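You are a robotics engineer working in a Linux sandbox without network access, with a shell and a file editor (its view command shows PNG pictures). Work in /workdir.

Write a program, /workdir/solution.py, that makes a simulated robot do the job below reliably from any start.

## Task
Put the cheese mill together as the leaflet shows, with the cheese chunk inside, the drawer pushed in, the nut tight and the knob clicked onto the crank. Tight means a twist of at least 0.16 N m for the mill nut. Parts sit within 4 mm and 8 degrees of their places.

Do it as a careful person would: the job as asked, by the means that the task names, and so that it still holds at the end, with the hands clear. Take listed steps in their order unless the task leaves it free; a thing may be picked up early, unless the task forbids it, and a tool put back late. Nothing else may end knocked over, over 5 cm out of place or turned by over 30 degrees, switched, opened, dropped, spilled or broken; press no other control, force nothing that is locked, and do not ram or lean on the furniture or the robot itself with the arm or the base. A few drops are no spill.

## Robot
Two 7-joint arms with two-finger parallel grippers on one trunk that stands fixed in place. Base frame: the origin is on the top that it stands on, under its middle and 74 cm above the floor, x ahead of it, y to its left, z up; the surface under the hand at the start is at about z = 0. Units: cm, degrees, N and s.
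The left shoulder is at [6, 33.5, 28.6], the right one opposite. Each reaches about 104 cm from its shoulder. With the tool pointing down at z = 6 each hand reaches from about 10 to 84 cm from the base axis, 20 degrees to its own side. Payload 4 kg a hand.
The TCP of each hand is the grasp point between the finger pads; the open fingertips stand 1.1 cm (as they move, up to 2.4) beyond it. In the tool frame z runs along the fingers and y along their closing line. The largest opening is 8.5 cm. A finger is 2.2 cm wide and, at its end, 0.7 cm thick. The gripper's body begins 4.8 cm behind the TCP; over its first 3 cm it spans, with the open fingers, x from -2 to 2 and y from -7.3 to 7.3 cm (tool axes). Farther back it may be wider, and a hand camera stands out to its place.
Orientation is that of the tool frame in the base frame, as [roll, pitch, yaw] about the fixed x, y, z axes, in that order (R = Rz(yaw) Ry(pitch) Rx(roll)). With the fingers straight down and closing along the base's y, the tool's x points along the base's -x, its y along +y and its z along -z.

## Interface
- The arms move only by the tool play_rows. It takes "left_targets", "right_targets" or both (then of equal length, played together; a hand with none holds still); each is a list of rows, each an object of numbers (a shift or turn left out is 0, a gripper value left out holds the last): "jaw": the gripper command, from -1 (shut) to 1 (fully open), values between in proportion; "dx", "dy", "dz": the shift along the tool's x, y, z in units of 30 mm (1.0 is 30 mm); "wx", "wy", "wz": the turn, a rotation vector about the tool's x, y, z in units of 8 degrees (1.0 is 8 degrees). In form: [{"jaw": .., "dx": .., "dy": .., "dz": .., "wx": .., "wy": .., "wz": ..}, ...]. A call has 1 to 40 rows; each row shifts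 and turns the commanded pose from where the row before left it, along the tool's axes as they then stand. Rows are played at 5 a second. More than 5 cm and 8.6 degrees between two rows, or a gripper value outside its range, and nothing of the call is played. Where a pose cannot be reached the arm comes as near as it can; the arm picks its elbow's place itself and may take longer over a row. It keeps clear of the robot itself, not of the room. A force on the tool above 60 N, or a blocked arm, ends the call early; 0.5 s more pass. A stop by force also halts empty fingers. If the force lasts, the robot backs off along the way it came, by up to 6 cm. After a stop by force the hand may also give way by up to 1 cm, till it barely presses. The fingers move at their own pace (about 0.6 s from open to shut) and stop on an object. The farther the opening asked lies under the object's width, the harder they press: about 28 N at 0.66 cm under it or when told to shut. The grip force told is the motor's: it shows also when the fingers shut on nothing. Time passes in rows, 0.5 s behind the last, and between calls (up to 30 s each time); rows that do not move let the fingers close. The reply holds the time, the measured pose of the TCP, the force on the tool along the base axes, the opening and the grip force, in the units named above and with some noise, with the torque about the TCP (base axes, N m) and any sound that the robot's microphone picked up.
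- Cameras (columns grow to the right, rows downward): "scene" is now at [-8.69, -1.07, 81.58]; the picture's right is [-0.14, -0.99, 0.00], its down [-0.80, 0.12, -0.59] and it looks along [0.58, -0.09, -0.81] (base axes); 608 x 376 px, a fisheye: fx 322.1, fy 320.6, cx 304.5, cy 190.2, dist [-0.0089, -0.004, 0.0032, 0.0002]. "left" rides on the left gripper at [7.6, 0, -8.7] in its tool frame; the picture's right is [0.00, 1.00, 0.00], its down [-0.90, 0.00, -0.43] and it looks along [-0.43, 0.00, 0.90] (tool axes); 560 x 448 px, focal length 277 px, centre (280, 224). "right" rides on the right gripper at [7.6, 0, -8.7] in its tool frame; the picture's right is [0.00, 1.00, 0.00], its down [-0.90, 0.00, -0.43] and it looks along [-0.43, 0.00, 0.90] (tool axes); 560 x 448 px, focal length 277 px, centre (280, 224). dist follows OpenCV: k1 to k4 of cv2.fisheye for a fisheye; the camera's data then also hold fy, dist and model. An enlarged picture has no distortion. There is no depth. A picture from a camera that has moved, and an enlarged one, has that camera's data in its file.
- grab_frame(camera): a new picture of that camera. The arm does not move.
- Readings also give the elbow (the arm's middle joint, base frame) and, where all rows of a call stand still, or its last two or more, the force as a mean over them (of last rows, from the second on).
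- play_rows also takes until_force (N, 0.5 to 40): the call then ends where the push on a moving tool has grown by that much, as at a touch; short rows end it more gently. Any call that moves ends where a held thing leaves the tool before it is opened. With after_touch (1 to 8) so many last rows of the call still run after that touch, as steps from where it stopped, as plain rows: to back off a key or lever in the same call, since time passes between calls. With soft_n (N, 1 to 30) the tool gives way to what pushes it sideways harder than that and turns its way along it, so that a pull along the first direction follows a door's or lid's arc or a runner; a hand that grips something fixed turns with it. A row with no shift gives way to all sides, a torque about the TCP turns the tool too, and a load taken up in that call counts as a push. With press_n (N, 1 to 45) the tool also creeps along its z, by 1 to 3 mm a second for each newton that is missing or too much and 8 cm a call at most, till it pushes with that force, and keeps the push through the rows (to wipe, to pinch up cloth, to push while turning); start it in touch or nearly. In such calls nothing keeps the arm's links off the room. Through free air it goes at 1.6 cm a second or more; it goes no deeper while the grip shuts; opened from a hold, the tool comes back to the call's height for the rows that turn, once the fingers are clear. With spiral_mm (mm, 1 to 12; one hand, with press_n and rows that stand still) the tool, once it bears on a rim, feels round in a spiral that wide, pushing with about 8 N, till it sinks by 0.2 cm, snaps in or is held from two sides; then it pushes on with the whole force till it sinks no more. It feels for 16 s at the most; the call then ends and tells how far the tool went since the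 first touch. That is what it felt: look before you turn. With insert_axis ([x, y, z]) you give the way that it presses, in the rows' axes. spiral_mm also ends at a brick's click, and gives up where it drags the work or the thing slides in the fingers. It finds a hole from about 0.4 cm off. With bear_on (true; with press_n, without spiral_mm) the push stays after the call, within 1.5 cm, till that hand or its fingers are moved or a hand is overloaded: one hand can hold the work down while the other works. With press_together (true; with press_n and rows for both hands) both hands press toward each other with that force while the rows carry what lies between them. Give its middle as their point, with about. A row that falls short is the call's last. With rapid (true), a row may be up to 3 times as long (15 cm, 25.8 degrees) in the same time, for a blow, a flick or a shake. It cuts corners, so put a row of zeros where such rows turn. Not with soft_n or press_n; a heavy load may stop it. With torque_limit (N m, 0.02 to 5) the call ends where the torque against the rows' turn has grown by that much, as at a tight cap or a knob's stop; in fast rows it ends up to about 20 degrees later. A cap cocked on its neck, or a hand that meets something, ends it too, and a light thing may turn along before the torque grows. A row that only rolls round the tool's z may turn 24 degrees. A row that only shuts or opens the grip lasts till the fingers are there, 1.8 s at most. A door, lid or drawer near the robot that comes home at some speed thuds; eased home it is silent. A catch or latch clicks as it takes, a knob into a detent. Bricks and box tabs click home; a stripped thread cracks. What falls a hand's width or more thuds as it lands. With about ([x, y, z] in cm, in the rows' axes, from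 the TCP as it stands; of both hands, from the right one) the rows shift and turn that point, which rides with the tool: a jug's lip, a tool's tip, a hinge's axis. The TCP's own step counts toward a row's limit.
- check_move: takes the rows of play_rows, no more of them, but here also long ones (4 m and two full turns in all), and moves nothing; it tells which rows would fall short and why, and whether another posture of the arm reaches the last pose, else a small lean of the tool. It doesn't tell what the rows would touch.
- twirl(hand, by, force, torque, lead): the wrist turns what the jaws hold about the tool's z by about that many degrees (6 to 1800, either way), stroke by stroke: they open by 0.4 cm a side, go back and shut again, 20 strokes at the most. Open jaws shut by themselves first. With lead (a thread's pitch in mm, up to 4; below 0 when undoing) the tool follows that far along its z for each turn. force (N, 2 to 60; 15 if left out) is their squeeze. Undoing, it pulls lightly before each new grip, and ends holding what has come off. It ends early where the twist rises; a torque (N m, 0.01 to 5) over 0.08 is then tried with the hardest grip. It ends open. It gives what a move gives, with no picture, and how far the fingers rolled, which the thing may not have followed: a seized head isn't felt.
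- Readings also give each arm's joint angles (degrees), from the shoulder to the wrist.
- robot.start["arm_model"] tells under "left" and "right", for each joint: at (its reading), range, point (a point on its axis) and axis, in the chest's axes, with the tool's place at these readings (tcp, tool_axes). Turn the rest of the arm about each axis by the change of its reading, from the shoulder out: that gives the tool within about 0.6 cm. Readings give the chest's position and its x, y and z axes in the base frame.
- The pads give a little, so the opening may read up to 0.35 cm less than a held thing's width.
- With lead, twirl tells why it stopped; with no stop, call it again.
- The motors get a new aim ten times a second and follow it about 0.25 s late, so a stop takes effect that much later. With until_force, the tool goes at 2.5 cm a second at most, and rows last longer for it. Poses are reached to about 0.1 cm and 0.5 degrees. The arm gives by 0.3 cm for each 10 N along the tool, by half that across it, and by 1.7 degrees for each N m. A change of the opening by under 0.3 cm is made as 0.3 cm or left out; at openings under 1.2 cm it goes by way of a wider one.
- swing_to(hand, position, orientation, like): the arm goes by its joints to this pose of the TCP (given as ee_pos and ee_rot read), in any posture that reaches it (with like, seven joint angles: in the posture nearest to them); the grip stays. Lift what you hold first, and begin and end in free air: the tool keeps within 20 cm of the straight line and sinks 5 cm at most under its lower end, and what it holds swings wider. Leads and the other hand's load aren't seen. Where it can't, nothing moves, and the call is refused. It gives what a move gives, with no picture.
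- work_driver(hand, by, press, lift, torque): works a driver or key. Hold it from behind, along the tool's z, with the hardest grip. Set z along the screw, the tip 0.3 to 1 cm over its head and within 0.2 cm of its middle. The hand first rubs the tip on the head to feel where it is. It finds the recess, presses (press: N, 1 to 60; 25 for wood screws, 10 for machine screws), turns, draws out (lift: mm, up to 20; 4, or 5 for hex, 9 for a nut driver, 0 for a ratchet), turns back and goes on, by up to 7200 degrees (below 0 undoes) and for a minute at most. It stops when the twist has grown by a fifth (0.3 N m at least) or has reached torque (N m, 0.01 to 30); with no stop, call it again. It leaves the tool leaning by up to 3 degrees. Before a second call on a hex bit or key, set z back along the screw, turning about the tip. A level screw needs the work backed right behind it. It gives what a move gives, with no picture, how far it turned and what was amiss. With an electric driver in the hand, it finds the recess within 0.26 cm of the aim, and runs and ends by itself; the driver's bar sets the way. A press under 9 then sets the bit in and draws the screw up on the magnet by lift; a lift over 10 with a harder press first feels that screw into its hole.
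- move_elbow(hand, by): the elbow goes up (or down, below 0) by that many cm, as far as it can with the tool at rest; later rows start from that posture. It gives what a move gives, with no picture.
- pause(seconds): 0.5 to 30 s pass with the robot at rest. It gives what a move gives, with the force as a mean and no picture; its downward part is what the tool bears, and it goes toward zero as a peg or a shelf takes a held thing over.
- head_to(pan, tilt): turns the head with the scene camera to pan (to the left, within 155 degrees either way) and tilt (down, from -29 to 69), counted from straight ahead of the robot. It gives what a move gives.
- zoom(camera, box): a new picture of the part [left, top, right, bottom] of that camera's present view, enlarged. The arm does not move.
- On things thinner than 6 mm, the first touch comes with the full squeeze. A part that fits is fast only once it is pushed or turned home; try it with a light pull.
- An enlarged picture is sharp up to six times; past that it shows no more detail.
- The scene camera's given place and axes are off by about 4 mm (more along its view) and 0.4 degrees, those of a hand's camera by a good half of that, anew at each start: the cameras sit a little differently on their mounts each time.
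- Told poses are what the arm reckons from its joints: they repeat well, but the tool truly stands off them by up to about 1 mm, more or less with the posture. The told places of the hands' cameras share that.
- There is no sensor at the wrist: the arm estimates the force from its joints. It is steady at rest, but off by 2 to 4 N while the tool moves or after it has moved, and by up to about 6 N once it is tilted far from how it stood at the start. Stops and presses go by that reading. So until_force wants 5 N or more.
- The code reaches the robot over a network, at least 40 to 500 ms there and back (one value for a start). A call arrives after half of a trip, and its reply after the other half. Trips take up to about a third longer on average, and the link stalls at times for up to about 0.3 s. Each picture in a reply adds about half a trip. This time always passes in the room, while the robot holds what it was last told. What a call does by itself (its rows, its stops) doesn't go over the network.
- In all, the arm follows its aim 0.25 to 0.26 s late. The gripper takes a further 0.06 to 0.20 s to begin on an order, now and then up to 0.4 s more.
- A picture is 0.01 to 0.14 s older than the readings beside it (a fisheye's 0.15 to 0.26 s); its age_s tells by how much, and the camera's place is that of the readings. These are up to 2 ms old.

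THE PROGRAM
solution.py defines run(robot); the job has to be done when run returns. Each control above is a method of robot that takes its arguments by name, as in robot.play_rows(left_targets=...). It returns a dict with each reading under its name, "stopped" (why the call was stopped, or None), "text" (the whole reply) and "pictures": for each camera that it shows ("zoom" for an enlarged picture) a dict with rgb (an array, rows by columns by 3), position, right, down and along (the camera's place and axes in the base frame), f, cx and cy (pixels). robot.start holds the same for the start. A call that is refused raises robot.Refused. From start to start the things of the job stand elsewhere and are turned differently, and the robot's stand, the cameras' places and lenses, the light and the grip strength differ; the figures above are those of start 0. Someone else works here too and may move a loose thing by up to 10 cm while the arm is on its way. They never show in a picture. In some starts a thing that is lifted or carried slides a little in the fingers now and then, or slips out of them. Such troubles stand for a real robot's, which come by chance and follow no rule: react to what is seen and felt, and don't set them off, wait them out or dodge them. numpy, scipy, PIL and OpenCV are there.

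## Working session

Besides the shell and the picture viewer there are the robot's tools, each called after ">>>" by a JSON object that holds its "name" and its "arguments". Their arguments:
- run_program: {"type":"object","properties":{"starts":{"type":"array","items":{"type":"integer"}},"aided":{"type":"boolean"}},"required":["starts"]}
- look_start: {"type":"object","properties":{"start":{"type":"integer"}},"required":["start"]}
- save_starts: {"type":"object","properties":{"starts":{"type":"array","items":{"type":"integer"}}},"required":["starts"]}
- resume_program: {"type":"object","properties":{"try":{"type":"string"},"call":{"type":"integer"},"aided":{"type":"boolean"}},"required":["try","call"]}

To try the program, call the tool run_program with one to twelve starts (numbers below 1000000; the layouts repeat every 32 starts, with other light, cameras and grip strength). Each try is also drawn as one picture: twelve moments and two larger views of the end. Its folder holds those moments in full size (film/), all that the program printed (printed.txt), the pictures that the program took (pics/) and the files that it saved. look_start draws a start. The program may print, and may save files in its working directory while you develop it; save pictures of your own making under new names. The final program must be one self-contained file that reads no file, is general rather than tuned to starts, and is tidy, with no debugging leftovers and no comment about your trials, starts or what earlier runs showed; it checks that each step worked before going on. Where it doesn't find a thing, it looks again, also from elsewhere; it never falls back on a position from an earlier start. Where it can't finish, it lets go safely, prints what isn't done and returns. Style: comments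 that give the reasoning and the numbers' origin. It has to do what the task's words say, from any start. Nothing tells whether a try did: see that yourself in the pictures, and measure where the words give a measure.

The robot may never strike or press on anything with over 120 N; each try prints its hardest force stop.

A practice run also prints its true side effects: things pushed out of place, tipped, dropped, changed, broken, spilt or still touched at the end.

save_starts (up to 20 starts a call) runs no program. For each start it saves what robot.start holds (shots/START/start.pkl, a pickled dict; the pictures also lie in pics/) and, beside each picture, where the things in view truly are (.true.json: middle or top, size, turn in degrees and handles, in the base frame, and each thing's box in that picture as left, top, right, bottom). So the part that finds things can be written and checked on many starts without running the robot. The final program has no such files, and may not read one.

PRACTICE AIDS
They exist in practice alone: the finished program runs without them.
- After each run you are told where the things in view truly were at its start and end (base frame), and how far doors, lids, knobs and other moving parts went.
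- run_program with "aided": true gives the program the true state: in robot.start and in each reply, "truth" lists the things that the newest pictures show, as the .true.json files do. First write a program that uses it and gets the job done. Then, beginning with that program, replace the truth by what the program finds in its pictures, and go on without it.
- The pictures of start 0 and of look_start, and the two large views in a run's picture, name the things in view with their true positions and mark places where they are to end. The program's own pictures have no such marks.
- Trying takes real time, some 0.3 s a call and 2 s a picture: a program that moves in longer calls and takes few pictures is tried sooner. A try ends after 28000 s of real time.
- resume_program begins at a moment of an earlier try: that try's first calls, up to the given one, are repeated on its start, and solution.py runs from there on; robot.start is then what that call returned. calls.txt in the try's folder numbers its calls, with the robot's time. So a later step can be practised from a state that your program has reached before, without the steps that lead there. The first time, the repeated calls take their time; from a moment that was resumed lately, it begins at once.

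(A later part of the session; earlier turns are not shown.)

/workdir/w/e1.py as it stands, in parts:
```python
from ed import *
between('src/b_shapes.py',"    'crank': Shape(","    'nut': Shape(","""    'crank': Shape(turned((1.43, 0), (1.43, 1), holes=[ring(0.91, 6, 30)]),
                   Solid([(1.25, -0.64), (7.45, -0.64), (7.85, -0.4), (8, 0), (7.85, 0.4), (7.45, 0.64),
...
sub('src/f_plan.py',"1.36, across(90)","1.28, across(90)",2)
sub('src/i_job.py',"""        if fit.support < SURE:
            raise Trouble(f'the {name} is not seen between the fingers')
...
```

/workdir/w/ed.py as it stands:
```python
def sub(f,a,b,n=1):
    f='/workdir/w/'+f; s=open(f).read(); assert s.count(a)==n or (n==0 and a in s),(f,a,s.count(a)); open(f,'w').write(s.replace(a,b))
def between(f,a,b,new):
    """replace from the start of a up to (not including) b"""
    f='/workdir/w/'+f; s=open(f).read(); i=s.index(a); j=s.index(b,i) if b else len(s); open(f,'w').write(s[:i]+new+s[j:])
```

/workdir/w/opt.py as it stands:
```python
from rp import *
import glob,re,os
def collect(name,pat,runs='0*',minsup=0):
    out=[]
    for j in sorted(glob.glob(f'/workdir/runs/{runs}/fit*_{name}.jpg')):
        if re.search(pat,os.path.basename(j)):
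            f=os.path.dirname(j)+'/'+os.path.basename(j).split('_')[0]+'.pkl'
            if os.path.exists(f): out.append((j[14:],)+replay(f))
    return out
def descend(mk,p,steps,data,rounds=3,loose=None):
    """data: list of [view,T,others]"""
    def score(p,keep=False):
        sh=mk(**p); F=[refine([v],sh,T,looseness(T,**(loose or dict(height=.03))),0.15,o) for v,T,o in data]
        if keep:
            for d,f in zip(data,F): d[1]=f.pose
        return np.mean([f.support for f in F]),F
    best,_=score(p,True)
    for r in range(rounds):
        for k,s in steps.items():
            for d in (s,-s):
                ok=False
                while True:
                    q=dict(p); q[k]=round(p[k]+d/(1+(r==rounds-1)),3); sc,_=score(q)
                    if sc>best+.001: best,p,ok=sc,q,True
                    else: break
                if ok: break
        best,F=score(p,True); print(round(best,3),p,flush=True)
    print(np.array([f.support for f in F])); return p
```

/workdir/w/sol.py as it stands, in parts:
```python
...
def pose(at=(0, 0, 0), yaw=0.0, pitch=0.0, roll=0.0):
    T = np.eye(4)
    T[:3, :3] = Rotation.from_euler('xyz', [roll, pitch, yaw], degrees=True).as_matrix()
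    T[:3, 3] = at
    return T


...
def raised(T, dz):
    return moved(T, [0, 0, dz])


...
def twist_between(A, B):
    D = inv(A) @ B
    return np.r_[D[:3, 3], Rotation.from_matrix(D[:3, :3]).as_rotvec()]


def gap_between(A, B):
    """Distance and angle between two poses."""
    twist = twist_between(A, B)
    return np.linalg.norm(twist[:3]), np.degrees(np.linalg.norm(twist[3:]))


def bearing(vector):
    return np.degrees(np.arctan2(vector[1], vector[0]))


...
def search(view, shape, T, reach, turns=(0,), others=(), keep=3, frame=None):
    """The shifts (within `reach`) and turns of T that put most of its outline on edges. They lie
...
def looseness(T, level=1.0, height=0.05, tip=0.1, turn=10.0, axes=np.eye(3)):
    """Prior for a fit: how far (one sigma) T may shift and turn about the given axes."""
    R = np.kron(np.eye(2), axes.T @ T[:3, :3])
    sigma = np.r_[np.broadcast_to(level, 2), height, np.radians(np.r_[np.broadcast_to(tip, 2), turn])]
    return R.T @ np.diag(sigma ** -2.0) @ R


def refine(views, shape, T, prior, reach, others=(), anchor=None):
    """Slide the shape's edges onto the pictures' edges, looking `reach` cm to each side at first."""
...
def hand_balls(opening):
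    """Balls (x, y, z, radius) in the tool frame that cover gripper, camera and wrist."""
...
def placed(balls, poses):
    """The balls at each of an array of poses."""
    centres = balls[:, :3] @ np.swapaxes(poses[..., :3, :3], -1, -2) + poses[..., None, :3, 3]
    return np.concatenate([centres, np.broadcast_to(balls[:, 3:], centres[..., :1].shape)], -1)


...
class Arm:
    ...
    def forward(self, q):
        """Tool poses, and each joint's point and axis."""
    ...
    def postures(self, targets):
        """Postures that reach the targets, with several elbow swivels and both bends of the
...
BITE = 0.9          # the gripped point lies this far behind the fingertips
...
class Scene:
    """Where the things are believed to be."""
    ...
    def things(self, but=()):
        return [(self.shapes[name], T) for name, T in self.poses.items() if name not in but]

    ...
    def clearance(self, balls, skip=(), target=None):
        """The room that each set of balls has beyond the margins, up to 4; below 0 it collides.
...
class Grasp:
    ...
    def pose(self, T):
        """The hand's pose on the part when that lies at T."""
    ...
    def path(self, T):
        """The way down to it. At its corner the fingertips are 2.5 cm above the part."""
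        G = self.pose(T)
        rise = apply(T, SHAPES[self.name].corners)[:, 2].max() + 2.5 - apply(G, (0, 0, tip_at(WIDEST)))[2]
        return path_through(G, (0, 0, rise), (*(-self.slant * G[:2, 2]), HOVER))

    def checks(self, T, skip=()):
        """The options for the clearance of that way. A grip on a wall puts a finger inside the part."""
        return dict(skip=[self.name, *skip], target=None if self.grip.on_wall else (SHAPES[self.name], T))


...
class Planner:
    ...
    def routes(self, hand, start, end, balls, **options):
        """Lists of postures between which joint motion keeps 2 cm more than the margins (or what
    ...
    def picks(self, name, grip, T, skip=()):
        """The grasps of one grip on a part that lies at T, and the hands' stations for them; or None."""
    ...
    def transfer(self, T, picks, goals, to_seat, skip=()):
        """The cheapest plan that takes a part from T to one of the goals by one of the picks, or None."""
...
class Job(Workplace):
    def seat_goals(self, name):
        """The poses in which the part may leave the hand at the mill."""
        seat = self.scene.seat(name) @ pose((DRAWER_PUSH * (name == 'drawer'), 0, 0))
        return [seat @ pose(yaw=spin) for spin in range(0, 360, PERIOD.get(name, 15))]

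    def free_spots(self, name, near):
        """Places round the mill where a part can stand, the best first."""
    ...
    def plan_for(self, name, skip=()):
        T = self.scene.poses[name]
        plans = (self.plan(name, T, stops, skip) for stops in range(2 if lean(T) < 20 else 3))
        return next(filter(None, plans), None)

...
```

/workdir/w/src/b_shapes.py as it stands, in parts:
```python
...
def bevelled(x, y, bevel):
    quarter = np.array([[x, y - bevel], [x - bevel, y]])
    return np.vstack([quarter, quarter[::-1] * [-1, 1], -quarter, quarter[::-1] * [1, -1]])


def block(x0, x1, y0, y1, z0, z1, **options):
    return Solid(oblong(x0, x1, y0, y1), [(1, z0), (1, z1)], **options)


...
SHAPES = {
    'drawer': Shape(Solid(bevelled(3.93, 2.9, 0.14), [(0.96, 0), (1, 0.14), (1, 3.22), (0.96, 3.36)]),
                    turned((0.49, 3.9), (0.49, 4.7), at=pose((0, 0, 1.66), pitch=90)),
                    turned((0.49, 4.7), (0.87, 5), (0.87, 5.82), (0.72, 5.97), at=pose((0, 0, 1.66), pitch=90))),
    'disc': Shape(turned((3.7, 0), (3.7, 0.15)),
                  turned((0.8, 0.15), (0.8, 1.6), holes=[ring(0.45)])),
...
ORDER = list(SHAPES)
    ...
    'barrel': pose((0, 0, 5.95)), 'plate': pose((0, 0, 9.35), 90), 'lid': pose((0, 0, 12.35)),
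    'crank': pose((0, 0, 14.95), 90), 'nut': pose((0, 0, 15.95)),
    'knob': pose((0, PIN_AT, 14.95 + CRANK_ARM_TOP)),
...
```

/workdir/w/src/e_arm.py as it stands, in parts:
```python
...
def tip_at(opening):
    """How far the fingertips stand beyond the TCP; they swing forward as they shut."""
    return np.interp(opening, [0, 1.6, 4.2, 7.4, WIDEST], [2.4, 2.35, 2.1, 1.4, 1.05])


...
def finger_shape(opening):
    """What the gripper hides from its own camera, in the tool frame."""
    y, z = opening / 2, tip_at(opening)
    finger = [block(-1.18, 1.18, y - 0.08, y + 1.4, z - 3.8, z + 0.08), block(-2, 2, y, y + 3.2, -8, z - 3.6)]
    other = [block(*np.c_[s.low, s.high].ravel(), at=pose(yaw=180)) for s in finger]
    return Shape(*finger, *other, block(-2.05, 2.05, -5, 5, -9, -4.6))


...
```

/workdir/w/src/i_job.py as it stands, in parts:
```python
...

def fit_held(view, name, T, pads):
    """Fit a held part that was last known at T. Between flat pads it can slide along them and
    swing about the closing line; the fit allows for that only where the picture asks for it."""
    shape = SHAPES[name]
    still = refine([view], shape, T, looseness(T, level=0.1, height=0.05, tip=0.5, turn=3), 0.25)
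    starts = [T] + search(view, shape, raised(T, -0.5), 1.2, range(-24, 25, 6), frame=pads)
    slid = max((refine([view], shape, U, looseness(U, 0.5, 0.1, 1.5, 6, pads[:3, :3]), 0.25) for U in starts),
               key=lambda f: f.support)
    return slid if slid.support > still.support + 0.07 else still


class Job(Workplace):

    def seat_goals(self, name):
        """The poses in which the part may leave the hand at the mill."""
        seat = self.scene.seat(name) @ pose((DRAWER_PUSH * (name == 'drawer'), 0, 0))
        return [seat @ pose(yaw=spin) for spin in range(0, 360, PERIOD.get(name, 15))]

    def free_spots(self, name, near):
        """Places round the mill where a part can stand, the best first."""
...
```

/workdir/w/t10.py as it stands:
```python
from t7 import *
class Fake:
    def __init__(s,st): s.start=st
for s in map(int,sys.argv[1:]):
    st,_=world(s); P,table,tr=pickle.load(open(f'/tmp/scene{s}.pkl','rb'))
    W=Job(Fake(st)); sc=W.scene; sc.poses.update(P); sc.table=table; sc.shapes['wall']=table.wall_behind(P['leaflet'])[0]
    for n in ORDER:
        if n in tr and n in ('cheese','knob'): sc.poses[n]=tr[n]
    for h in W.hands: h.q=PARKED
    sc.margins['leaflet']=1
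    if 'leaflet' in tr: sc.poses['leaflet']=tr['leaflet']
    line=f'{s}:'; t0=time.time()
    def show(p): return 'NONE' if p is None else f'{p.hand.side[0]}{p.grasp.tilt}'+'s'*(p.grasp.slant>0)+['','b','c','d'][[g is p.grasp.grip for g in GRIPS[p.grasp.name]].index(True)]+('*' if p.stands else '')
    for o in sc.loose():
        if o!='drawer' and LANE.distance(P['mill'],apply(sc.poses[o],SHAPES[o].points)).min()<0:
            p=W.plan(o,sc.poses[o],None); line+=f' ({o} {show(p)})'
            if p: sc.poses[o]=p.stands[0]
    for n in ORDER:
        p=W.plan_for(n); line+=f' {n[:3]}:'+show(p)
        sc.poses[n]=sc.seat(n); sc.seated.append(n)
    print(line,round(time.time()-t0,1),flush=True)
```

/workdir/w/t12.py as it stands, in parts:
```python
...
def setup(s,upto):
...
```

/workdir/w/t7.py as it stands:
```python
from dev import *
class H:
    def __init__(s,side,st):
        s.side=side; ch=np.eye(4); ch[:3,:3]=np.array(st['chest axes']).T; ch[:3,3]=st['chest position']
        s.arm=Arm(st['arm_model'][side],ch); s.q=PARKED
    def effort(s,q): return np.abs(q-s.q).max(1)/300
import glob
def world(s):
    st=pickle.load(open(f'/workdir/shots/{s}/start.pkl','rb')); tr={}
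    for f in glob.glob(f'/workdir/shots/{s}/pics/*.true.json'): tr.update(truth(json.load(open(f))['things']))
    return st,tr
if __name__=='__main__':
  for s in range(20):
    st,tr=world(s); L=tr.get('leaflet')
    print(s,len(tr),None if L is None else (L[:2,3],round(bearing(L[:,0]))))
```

```bash
cd /workdir/w; cat > e2.py <<'E'
from ed import *
sub('src/e_arm.py',"block(-2.05, 2.05, -5, 5, -9, -4.6))","block(-1.9, 1.9, -5, 5, -9, -4.8))")
sub('src/b_shapes.py',"bevelled(3.93, 2.9, 0.14)","bevelled(3.93, 2.88, 0.2)")
sub('src/b_shapes.py',"pose((0, 0, 1.66), pitch=90)","pose((0, 0, 1.72), pitch=90)",2)
sub('src/b_shapes.py',"'nut': pose((0, 0, 15.95))","'nut': pose((0, 0, 16.1))")
between('src/i_job.py',"def fit_held","class Job",'''def fit_held(view, name, T, pads):
    """Fit a held part that was last known at T. Between flat pads it can slide along them and
    swing about the closing line, and the cheese can turn on its pointed ends; the fit allows
    for that only where the picture asks for it."""
    shape = SHAPES[name]
    still = refine([view], shape, T, looseness(T, level=0.1, height=0.05, tip=0.5, turn=3), 0.25)
    starts = [T] + search(view, shape, raised(T, -0.5), 1.2, range(-24, 25, 6), frame=pads)
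    slid = [refine([view], shape, U, looseness(U, 0.5, 0.1, 1.5, 6, pads[:3, :3]), 0.25) for U in starts]
    if name == 'cheese':
        slid += [refine([view], shape, U, looseness(U, level=0.3, height=0.1, tip=1.5, turn=5), 0.25)
                 for U in search(view, shape, T, 0.5, range(-20, 21, 5))]
    # A shift along the line of sight changes the picture little, so far slides have to fit better.
    best = max(slid, key=lambda f: f.support - 0.05 * gap_between(f.pose, T)[0])
    return best if best.support > still.support + 0.07 + 0.05 * gap_between(best.pose, T)[0] else still


''')
E
python3 e2.py; sh build.sh; cat > t23.py <<'E'
from opt import *
for n in sys.argv[2:] or ORDER:
  for j,v,_,T,res,h,poses in collect(n,'see_load',sys.argv[1]):
    sc=Scene(); sc.poses=poses
    v.blockers+=sc.things(but=['head','wall'])
    f=fit_held(v,n,T,h[0]@pose((0,0,tip_at(h[1])-BITE),roll=90))
    print(j,round(f.support,2),round(f.seen,2),(f.pose-T)[:3,3],np.degrees(twist_between(T,f.pose)[3:]).round(1))
E
python3 t23.py '0[12][09]*'; python3 t12.py 10:disc
```

```text
019_start1/fit020_see_load_drawer.jpg 0.59 0.65 [0.01 0.03 0.  ] [ 0.1 -0.1  0.3]
019_start19/fit022_see_load_drawer.jpg 0.73 0.95 [0.04 0.1  0.16] [-0.2 -1.   0.1]
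019_start2/fit014_see_load_drawer.jpg 0.68 0.54 [-0.06  0.05 -0.1 ] [-0.  -1.1 -0.3]
019_start2/fit015_see_load_drawer.jpg 0.7 0.33 [-0.05  0.01 -0.06] [-0.1 -2.9  0.1]
019_start7/fit014_see_load_drawer.jpg 0.67 0.95 [-0.07  0.03  0.02] [-0.  -0.2 -0. ]
019_start19/fit029_see_load_disc.jpg 0.92 0.71 [ 0.06 -0.05  0.06] [-0.  -0.3 -0.3]
019_start7/fit022_see_load_disc.jpg 0.92 0.75 [0.04 0.04 0.02] [ 0.3  0.1 -0. ]
019_start19/fit035_see_load_cheese.jpg 0.99 0.73 [ 0.13  0.02 -0.04] [0.1 0.3 0.1]
019_start7/fit029_see_load_cheese.jpg 0.98 0.75 [-0.01 -0.01 -0.04] [-0.   0.1  8.7]
019_start19/fit044_see_load_barrel.jpg 0.79 0.88 [-0.04 -0.04 -0.01] [-0.2  0.   0.3]
019_start19/fit052_see_load_plate.jpg 1.0 0.59 [0.07 0.06 0.  ] [-0.   0.   0.2]
019_start19/fit059_see_load_lid.jpg 0.96 0.84 [ 0.06  0.   -0.05] [ 0.1 -0.  -0.2]
019_start19/fit065_see_load_crank.jpg 0.48 0.49 [-0.19 -0.07  0.04] [-0.   0.2 -2.7]
020_start19/fit006_see_load_crank.jpg 0.94 0.42 [ 0.16 -0.08  0.18] [ 1.6  1.2 -1.2]
020_start19/fit007_see_load_crank.jpg 0.93 0.38 [ 0.06 -0.01 -0.  ] [ 0.  -0.   0.1]
020_start19/fit009_see_load_crank.jpg 0.91 0.42 [-0.06  0.03 -0.  ] [ 0.1  0.1 -0.2]
020_start19/fit015_see_load_nut.jpg 0.76 0.92 [-0.07  0.1  -0.15] [ 0.1  0.1 -0.1]
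020_start19/fit020_see_load_knob.jpg 0.81 0.85 [ 0.01 -0.    0.06] [-0.  -7.6 -0. ]
020_start19/fit021_see_load_knob.jpg 0.85 0.85 [-0.02 -0.01  0.  ] [-0.   0.3 -0.5]
020_start19/fit026_see_load_knob.jpg 0.98 0.77 [ 0.06 -0.05  0.01] [ 0.1  0.2 -0.1]
020_start19/fit027_see_load_knob.jpg 0.12 0.61 [-0.03  0.03  0.01] [ 0.   0.  -0.1]
020_start19/fit029_see_load_knob.jpg 0.97 0.79 [ 0.87 -0.57 -0.15] [ 7.6  5.8 -0.1]
10:disc [99.25 -5.57 -0.  ] yaw 0 mill [59.29 -2.3 ]
    1.6  0/0:arm 0/10:arm 0/20:arm 0/35:arm 0/45:wa-2.7 0/60:wa-9.4 0/-10:arm 0/-20:arm 0/-35:arm 1/0:arm 1/10:arm 1/20:arm 1/35:arm 1/45:arm 1/60:arm 1/-10:arm 1/-20:arm 1/-35:arm 2/0:arm 2/10:arm 2/20:arm 2/35:arm 2/45:wa-1.7 2/60:wa-8.2 2/-10:arm 2/-20:arm 2/-35:arm 3/0:arm 3/10:arm 3/20:arm 3/35:arm 3/45:arm 3/60:arm 3/-10:arm 3/-20:arm 3/-35:arm 4/0:arm 4/10:arm 4/20:arm 4/35:arm 4/45:arm 4/60:wa-4.6
```

```bash
cd /workdir/w; cat > t24.py <<'E'
from t12 import *
W,sc=setup(10,'disc'); T=sc.poses['disc']; g=GRIPS['disc'][0]
for l in g.lines:
  for t in (45,60,70):
    gr=Grasp('disc',g,l,t,0); path=gr.path(T); hd=bearing(path[-1][:3,2])
    if abs(hd)>50: continue
    room=sc.clearance(placed(hand_balls(g.opening),path),**gr.checks(T)).min()
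    s=f'{hd:.0f} {t} room {room:.1f}'
    for h in W.hands:
        i,q=h.arm.postures(path[:1]); i2,q2=h.arm.postures(path[-1:])
        s+=f' {h.side} {len(q)} {len(q2)}'
        if len(q): s+=str(W.planner.room(h,q,**gr.checks(T)).round(1)[:4])+str(q[0].round())
    print(s)
print({k:v[:3,3] for k,v in sc.poses.items()})
print(W.planner.picks('disc',g,T) is not None, W.free_spots('disc',T[:3,3])[:10])
E
python3 t24.py
```

```text
-45 45 room 0.4 left 0 0 right 0 0
-45 60 room 0.4 left 0 0 right 0 0
-45 70 room -1.0 left 0 0 right 0 0
-30 45 room 0.4 left 0 0 right 0 0
-30 60 room 0.4 left 0 0 right 0 0
-30 70 room -1.9 left 7 10[4. 4. 4. 4.][ 12.  82. -37.  30.  38.   4.   0.] right 0 0
-15 45 room 0.4 left 0 0 right 0 0
-15 60 room 0.4 left 0 0 right 0 0
-15 70 room -2.4 left 7 10[4. 4. 4. 4.][ 32.  79.  29.  32.  -1.   3. -29.] right 0 0
0 45 room 0.4 left 0 0 right 0 0
0 60 room 0.4 left 0 0 right 9 10[4. 4. 4. 4.][ 26.  74.  15.  32.  29.  23. -51.]
0 70 room -1.0 left 0 0 right 10 10[4. 4. 4. 4.][ 39.  79.  53.  44. -19.   5. -37.]
15 45 room 0.4 left 0 0 right 0 0
15 60 room 0.4 left 0 0 right 9 9[4. 4. 4. 4.][ 14.  71.  -9.  39.  34.  11. -27.]
15 70 room -1.0 left 0 0 right 8 7[4. 4. 4. 4.][ 21.  70.  11.  50.   8. -10. -18.]
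30 45 room 0.4 left 0 0 right 0 0
30 60 room 0.4 left 0 0 right 9 9[0.2 0.7 1.5 2.4][  1.  78. -47.  33.  33.  19.  15.]
30 70 room -1.5 left 0 0 right 10 10[-2.6 -2.5 -2.5 -2.4][ -3.  80. -48.  44.  41.   1.  10.]
45 45 room 0.4 left 0 0 right 0 0
45 60 room -3.3 left 0 0 right 0 0
45 70 room -7.2 left 0 0 right 8 0[-5.8 -5.  -3.6 -2.9][ -4.  93. -91.  22.  38.  32.  59.]
{'post': array([0., 0., 0.]), 'head': array([0., 0., 0.]), 'left foot': array([ 5.99, 33.  ,  0.  ]), 'right foot': array([  5.99, -33.  ,   0.  ]), 'mill': array([59.29, -2.3 , -0.  ]), 'leaflet': array([ 60.19, -21.16,   0.  ]), 'wall': array([ 59.12, -41.89,   0.  ]), 'cheese': array([ 74. , -12.3,   0. ]), 'nut': array([47.47, -2.19,  0.  ]), 'lid': array([30.59, -6.84, -0.  ]), 'drawer': array([59.29, -1.75,  1.  ]), 'knob': array([32.29, 14.89,  1.44]), 'crank': array([ 39.69, -10.53,  -0.  ]), 'plate': array([42.68,  7.29,  0.  ]), 'disc': array([99.25, -5.57, -0.  ]), 'barrel': array([74.58,  3.08, -0.  ])}
True [array([92.29, -2.34,  0.  ]), array([ 90.66, -12.53,  -0.  ]), array([90.69,  7.86,  0.  ]), array([86.29, -2.33,  0.  ]), array([66.11, 18.62,  0.  ]), array([75.19, 19.53,  0.  ]), array([59.32, 19.7 ,  0.  ]), array([ 84.96, -10.67,  -0.  ]), array([86.01, 17.07,  0.  ]), array([52.52, 18.63,  0.  ])]
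```

```bash
cd /workdir/w; cat > t24.py <<'E'
from t12 import *
W,sc=setup(10,'disc'); T=sc.poses['disc']; g=GRIPS['disc'][0]
P=W.planner
pk=P.picks('disc',g,T); gs,st=pk
for h in W.hands:
    for i,c,q in zip(*st[h]): print(h.side,gs[i].tilt,gs[i].slant,round(c,2),q.round(),any(P.routes(h,h.q,q,hand_balls(g.opening))))
print(P.transfer(T,pk,W.seat_goals('disc'),True))
print(W.plan_for('disc'))
E
python3 t24.py; python3 t10.py 10
```

```text
right 60 0 1.43 [ 26.  74.  15.  32.  29.  23. -51.] False
right 60 0 1.45 [ 27.  74.  20.  32.  21.  22. -48.] False
right 60 0 1.43 [ 30.  75.  32.  32.   1.  21. -38.] False
right 60 0 1.47 [ 33.  76.  45.  33. -21.  22. -27.] False
right 60 0 1.51 [ 34.  78.  54.  33. -35.  23. -21.] False
right 60 10 2.34 [ 42.  64.  37.  64.  13.   5. -52.] False
right 60 10 2.34 [ 42.  64.  37.  64.  13.   5. -52.] False
right 60 10 2.32 [ 42.  64.  39.  64.  -0.   5. -41.] False
right 60 10 2.33 [ 43.  65.  41.  64. -20.   5. -23.] False
right 60 10 2.38 [ 44.  66.  44.  64. -34.   6. -10.] False
right 60 0 2.87 [ 14.  71.  -9.  39.  34.  11. -27.] False
right 60 0 2.83 [ 16.  70.  -4.  40.  19.  10. -17.] False
right 60 0 2.77 [18. 70.  3. 40. -1. 10. -3.] False
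right 60 0 2.84 [ 20.  70.  11.  40. -22.  11.  12.] False
right 60 0 2.89 [ 22.  70.  17.  40. -38.  12.  23.] False
right 60 10 2.84 [ 21.  58.   9.  70.  17.  -8. -24.] False
right 60 10 2.82 [ 21.  58.   7.  70.  12.  -8. -18.] False
right 60 10 2.77 [19. 58.  4. 70. -1. -7. -3.] False
right 60 10 2.83 [ 17.  58.  -0.  70. -14.  -8.  13.] False
right 60 10 2.86 [ 16.  58.  -2.  70. -21.  -8.  22.] False
right 60 0 1.83 [  7.  74. -16.  34. -24.  19.  45.] False
right 60 0 1.68 [  8.  73. -10.  34. -34.  20.  50.] False
right 60 0 1.85 [  26.   74.   15.   32. -151.  -23.  129.] False
right 60 0 2.15 [  28.   74.   20.   32. -159.  -22.  132.] False
right 60 0 2.2 [ 33.  77.  45.  33. 159. -22. 153.] False
right 60 0 1.97 [ 34.  78.  54.  33. 145. -23. 159.] False
right 60 10 3.82 [  42.   64.   37.   64. -167.   -5.  128.] False
right 60 10 3.87 [  42.   64.   37.   64. -168.   -5.  128.] False
right 60 10 3.38 [ 43.  65.  42.  64. 160.  -5. 157.] False
right 60 10 4.13 [ 44.  66.  44.  64. 146.  -6. 170.] False
right 60 0 3.34 [  14.   71.   -9.   39. -146.  -11.  153.] False
right 60 0 4.06 [  16.   70.   -4.   40. -161.  -10.  163.] False
right 60 0 4.26 [  20.   70.   11.   40.  158.  -11. -168.] False
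right 60 0 3.32 [  22.   71.   17.   40.  142.  -12. -158.] False
right 60 10 3.88 [  22.   58.    9.   70. -163.    8.  156.] False
right 60 10 4.85 [  21.   58.    7.   70. -168.    8.  162.] False
right 60 10 5.1 [  17.   58.    0.   70.  166.    8. -167.] False
right 60 10 3.8 [  16.   58.   -2.   70.  159.    8. -158.] False
right 60 0 2.39 [   7.   74.  -16.   34.  156.  -19. -135.] False
right 60 0 2.06 [   8.   73.  -10.   34.  146.  -20. -130.] False
None
None
10: dra:l0 dis:NONE che:l20s* bar:l35 pla:l10 lid:l35 cra:l0 nut:l-10* kno:l60* 15.3
```

```bash
cd /workdir/w; cat > t24.py <<'E'
from t12 import *
W,sc=setup(10,'disc'); P=W.planner; h=W.hands[1]
q=np.linspace(PARKED,[30,75,32,32,1,21,-38],12); B=hand_balls(2.9)
print(P.room(h,q,B))
for o in sc.poses:
    r=P.room(h,q,B,skip=[k for k in sc.poses if k!=o])
    if r.min()<2: print(o,r)
print(h.arm.forward(q)[0][:,:3,3].T); print(h.arm.forward(q)[1][:,3].T)
print(sc.poses['wall'])
E
python3 t24.py
```

```text
[ 0.73  0.18 -0.1   0.14  0.66  1.52  2.66  4.    4.    4.    4.    4.  ]
wall [ 0.73  0.18 -0.1   0.14  0.66  1.52  2.66  4.    4.    4.    4.    4.  ]
[[ 37.19  45.11  53.21  61.21  68.86  75.95  82.3   87.76  92.22  95.54  97.57  98.14]
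 [-26.3  -27.47 -28.28 -28.58 -28.29 -27.33 -25.63 -23.15 -19.86 -15.76 -10.89  -5.38]
 [ 68.7   68.97  67.89  65.52  61.99  57.45  52.1   46.07  39.48  32.39  24.81  16.71]]
[[-11.9   -5.62   0.99   7.71  14.32  20.6   26.33  31.34  35.46  38.58  40.63  41.58]
 [-32.3  -33.36 -33.73 -33.38 -32.32 -30.59 -28.29 -25.53 -22.46 -19.26 -16.1  -13.18]
 [ 66.67  69.03  70.36  70.63  69.82  67.97  65.12  61.33  56.72  51.39  45.48  39.14]]
[[  0.     1.     0.    59.12]
 [ -1.     0.     0.   -41.89]
 [  0.     0.     1.     0.  ]
 [  0.     0.     0.     1.  ]]
```

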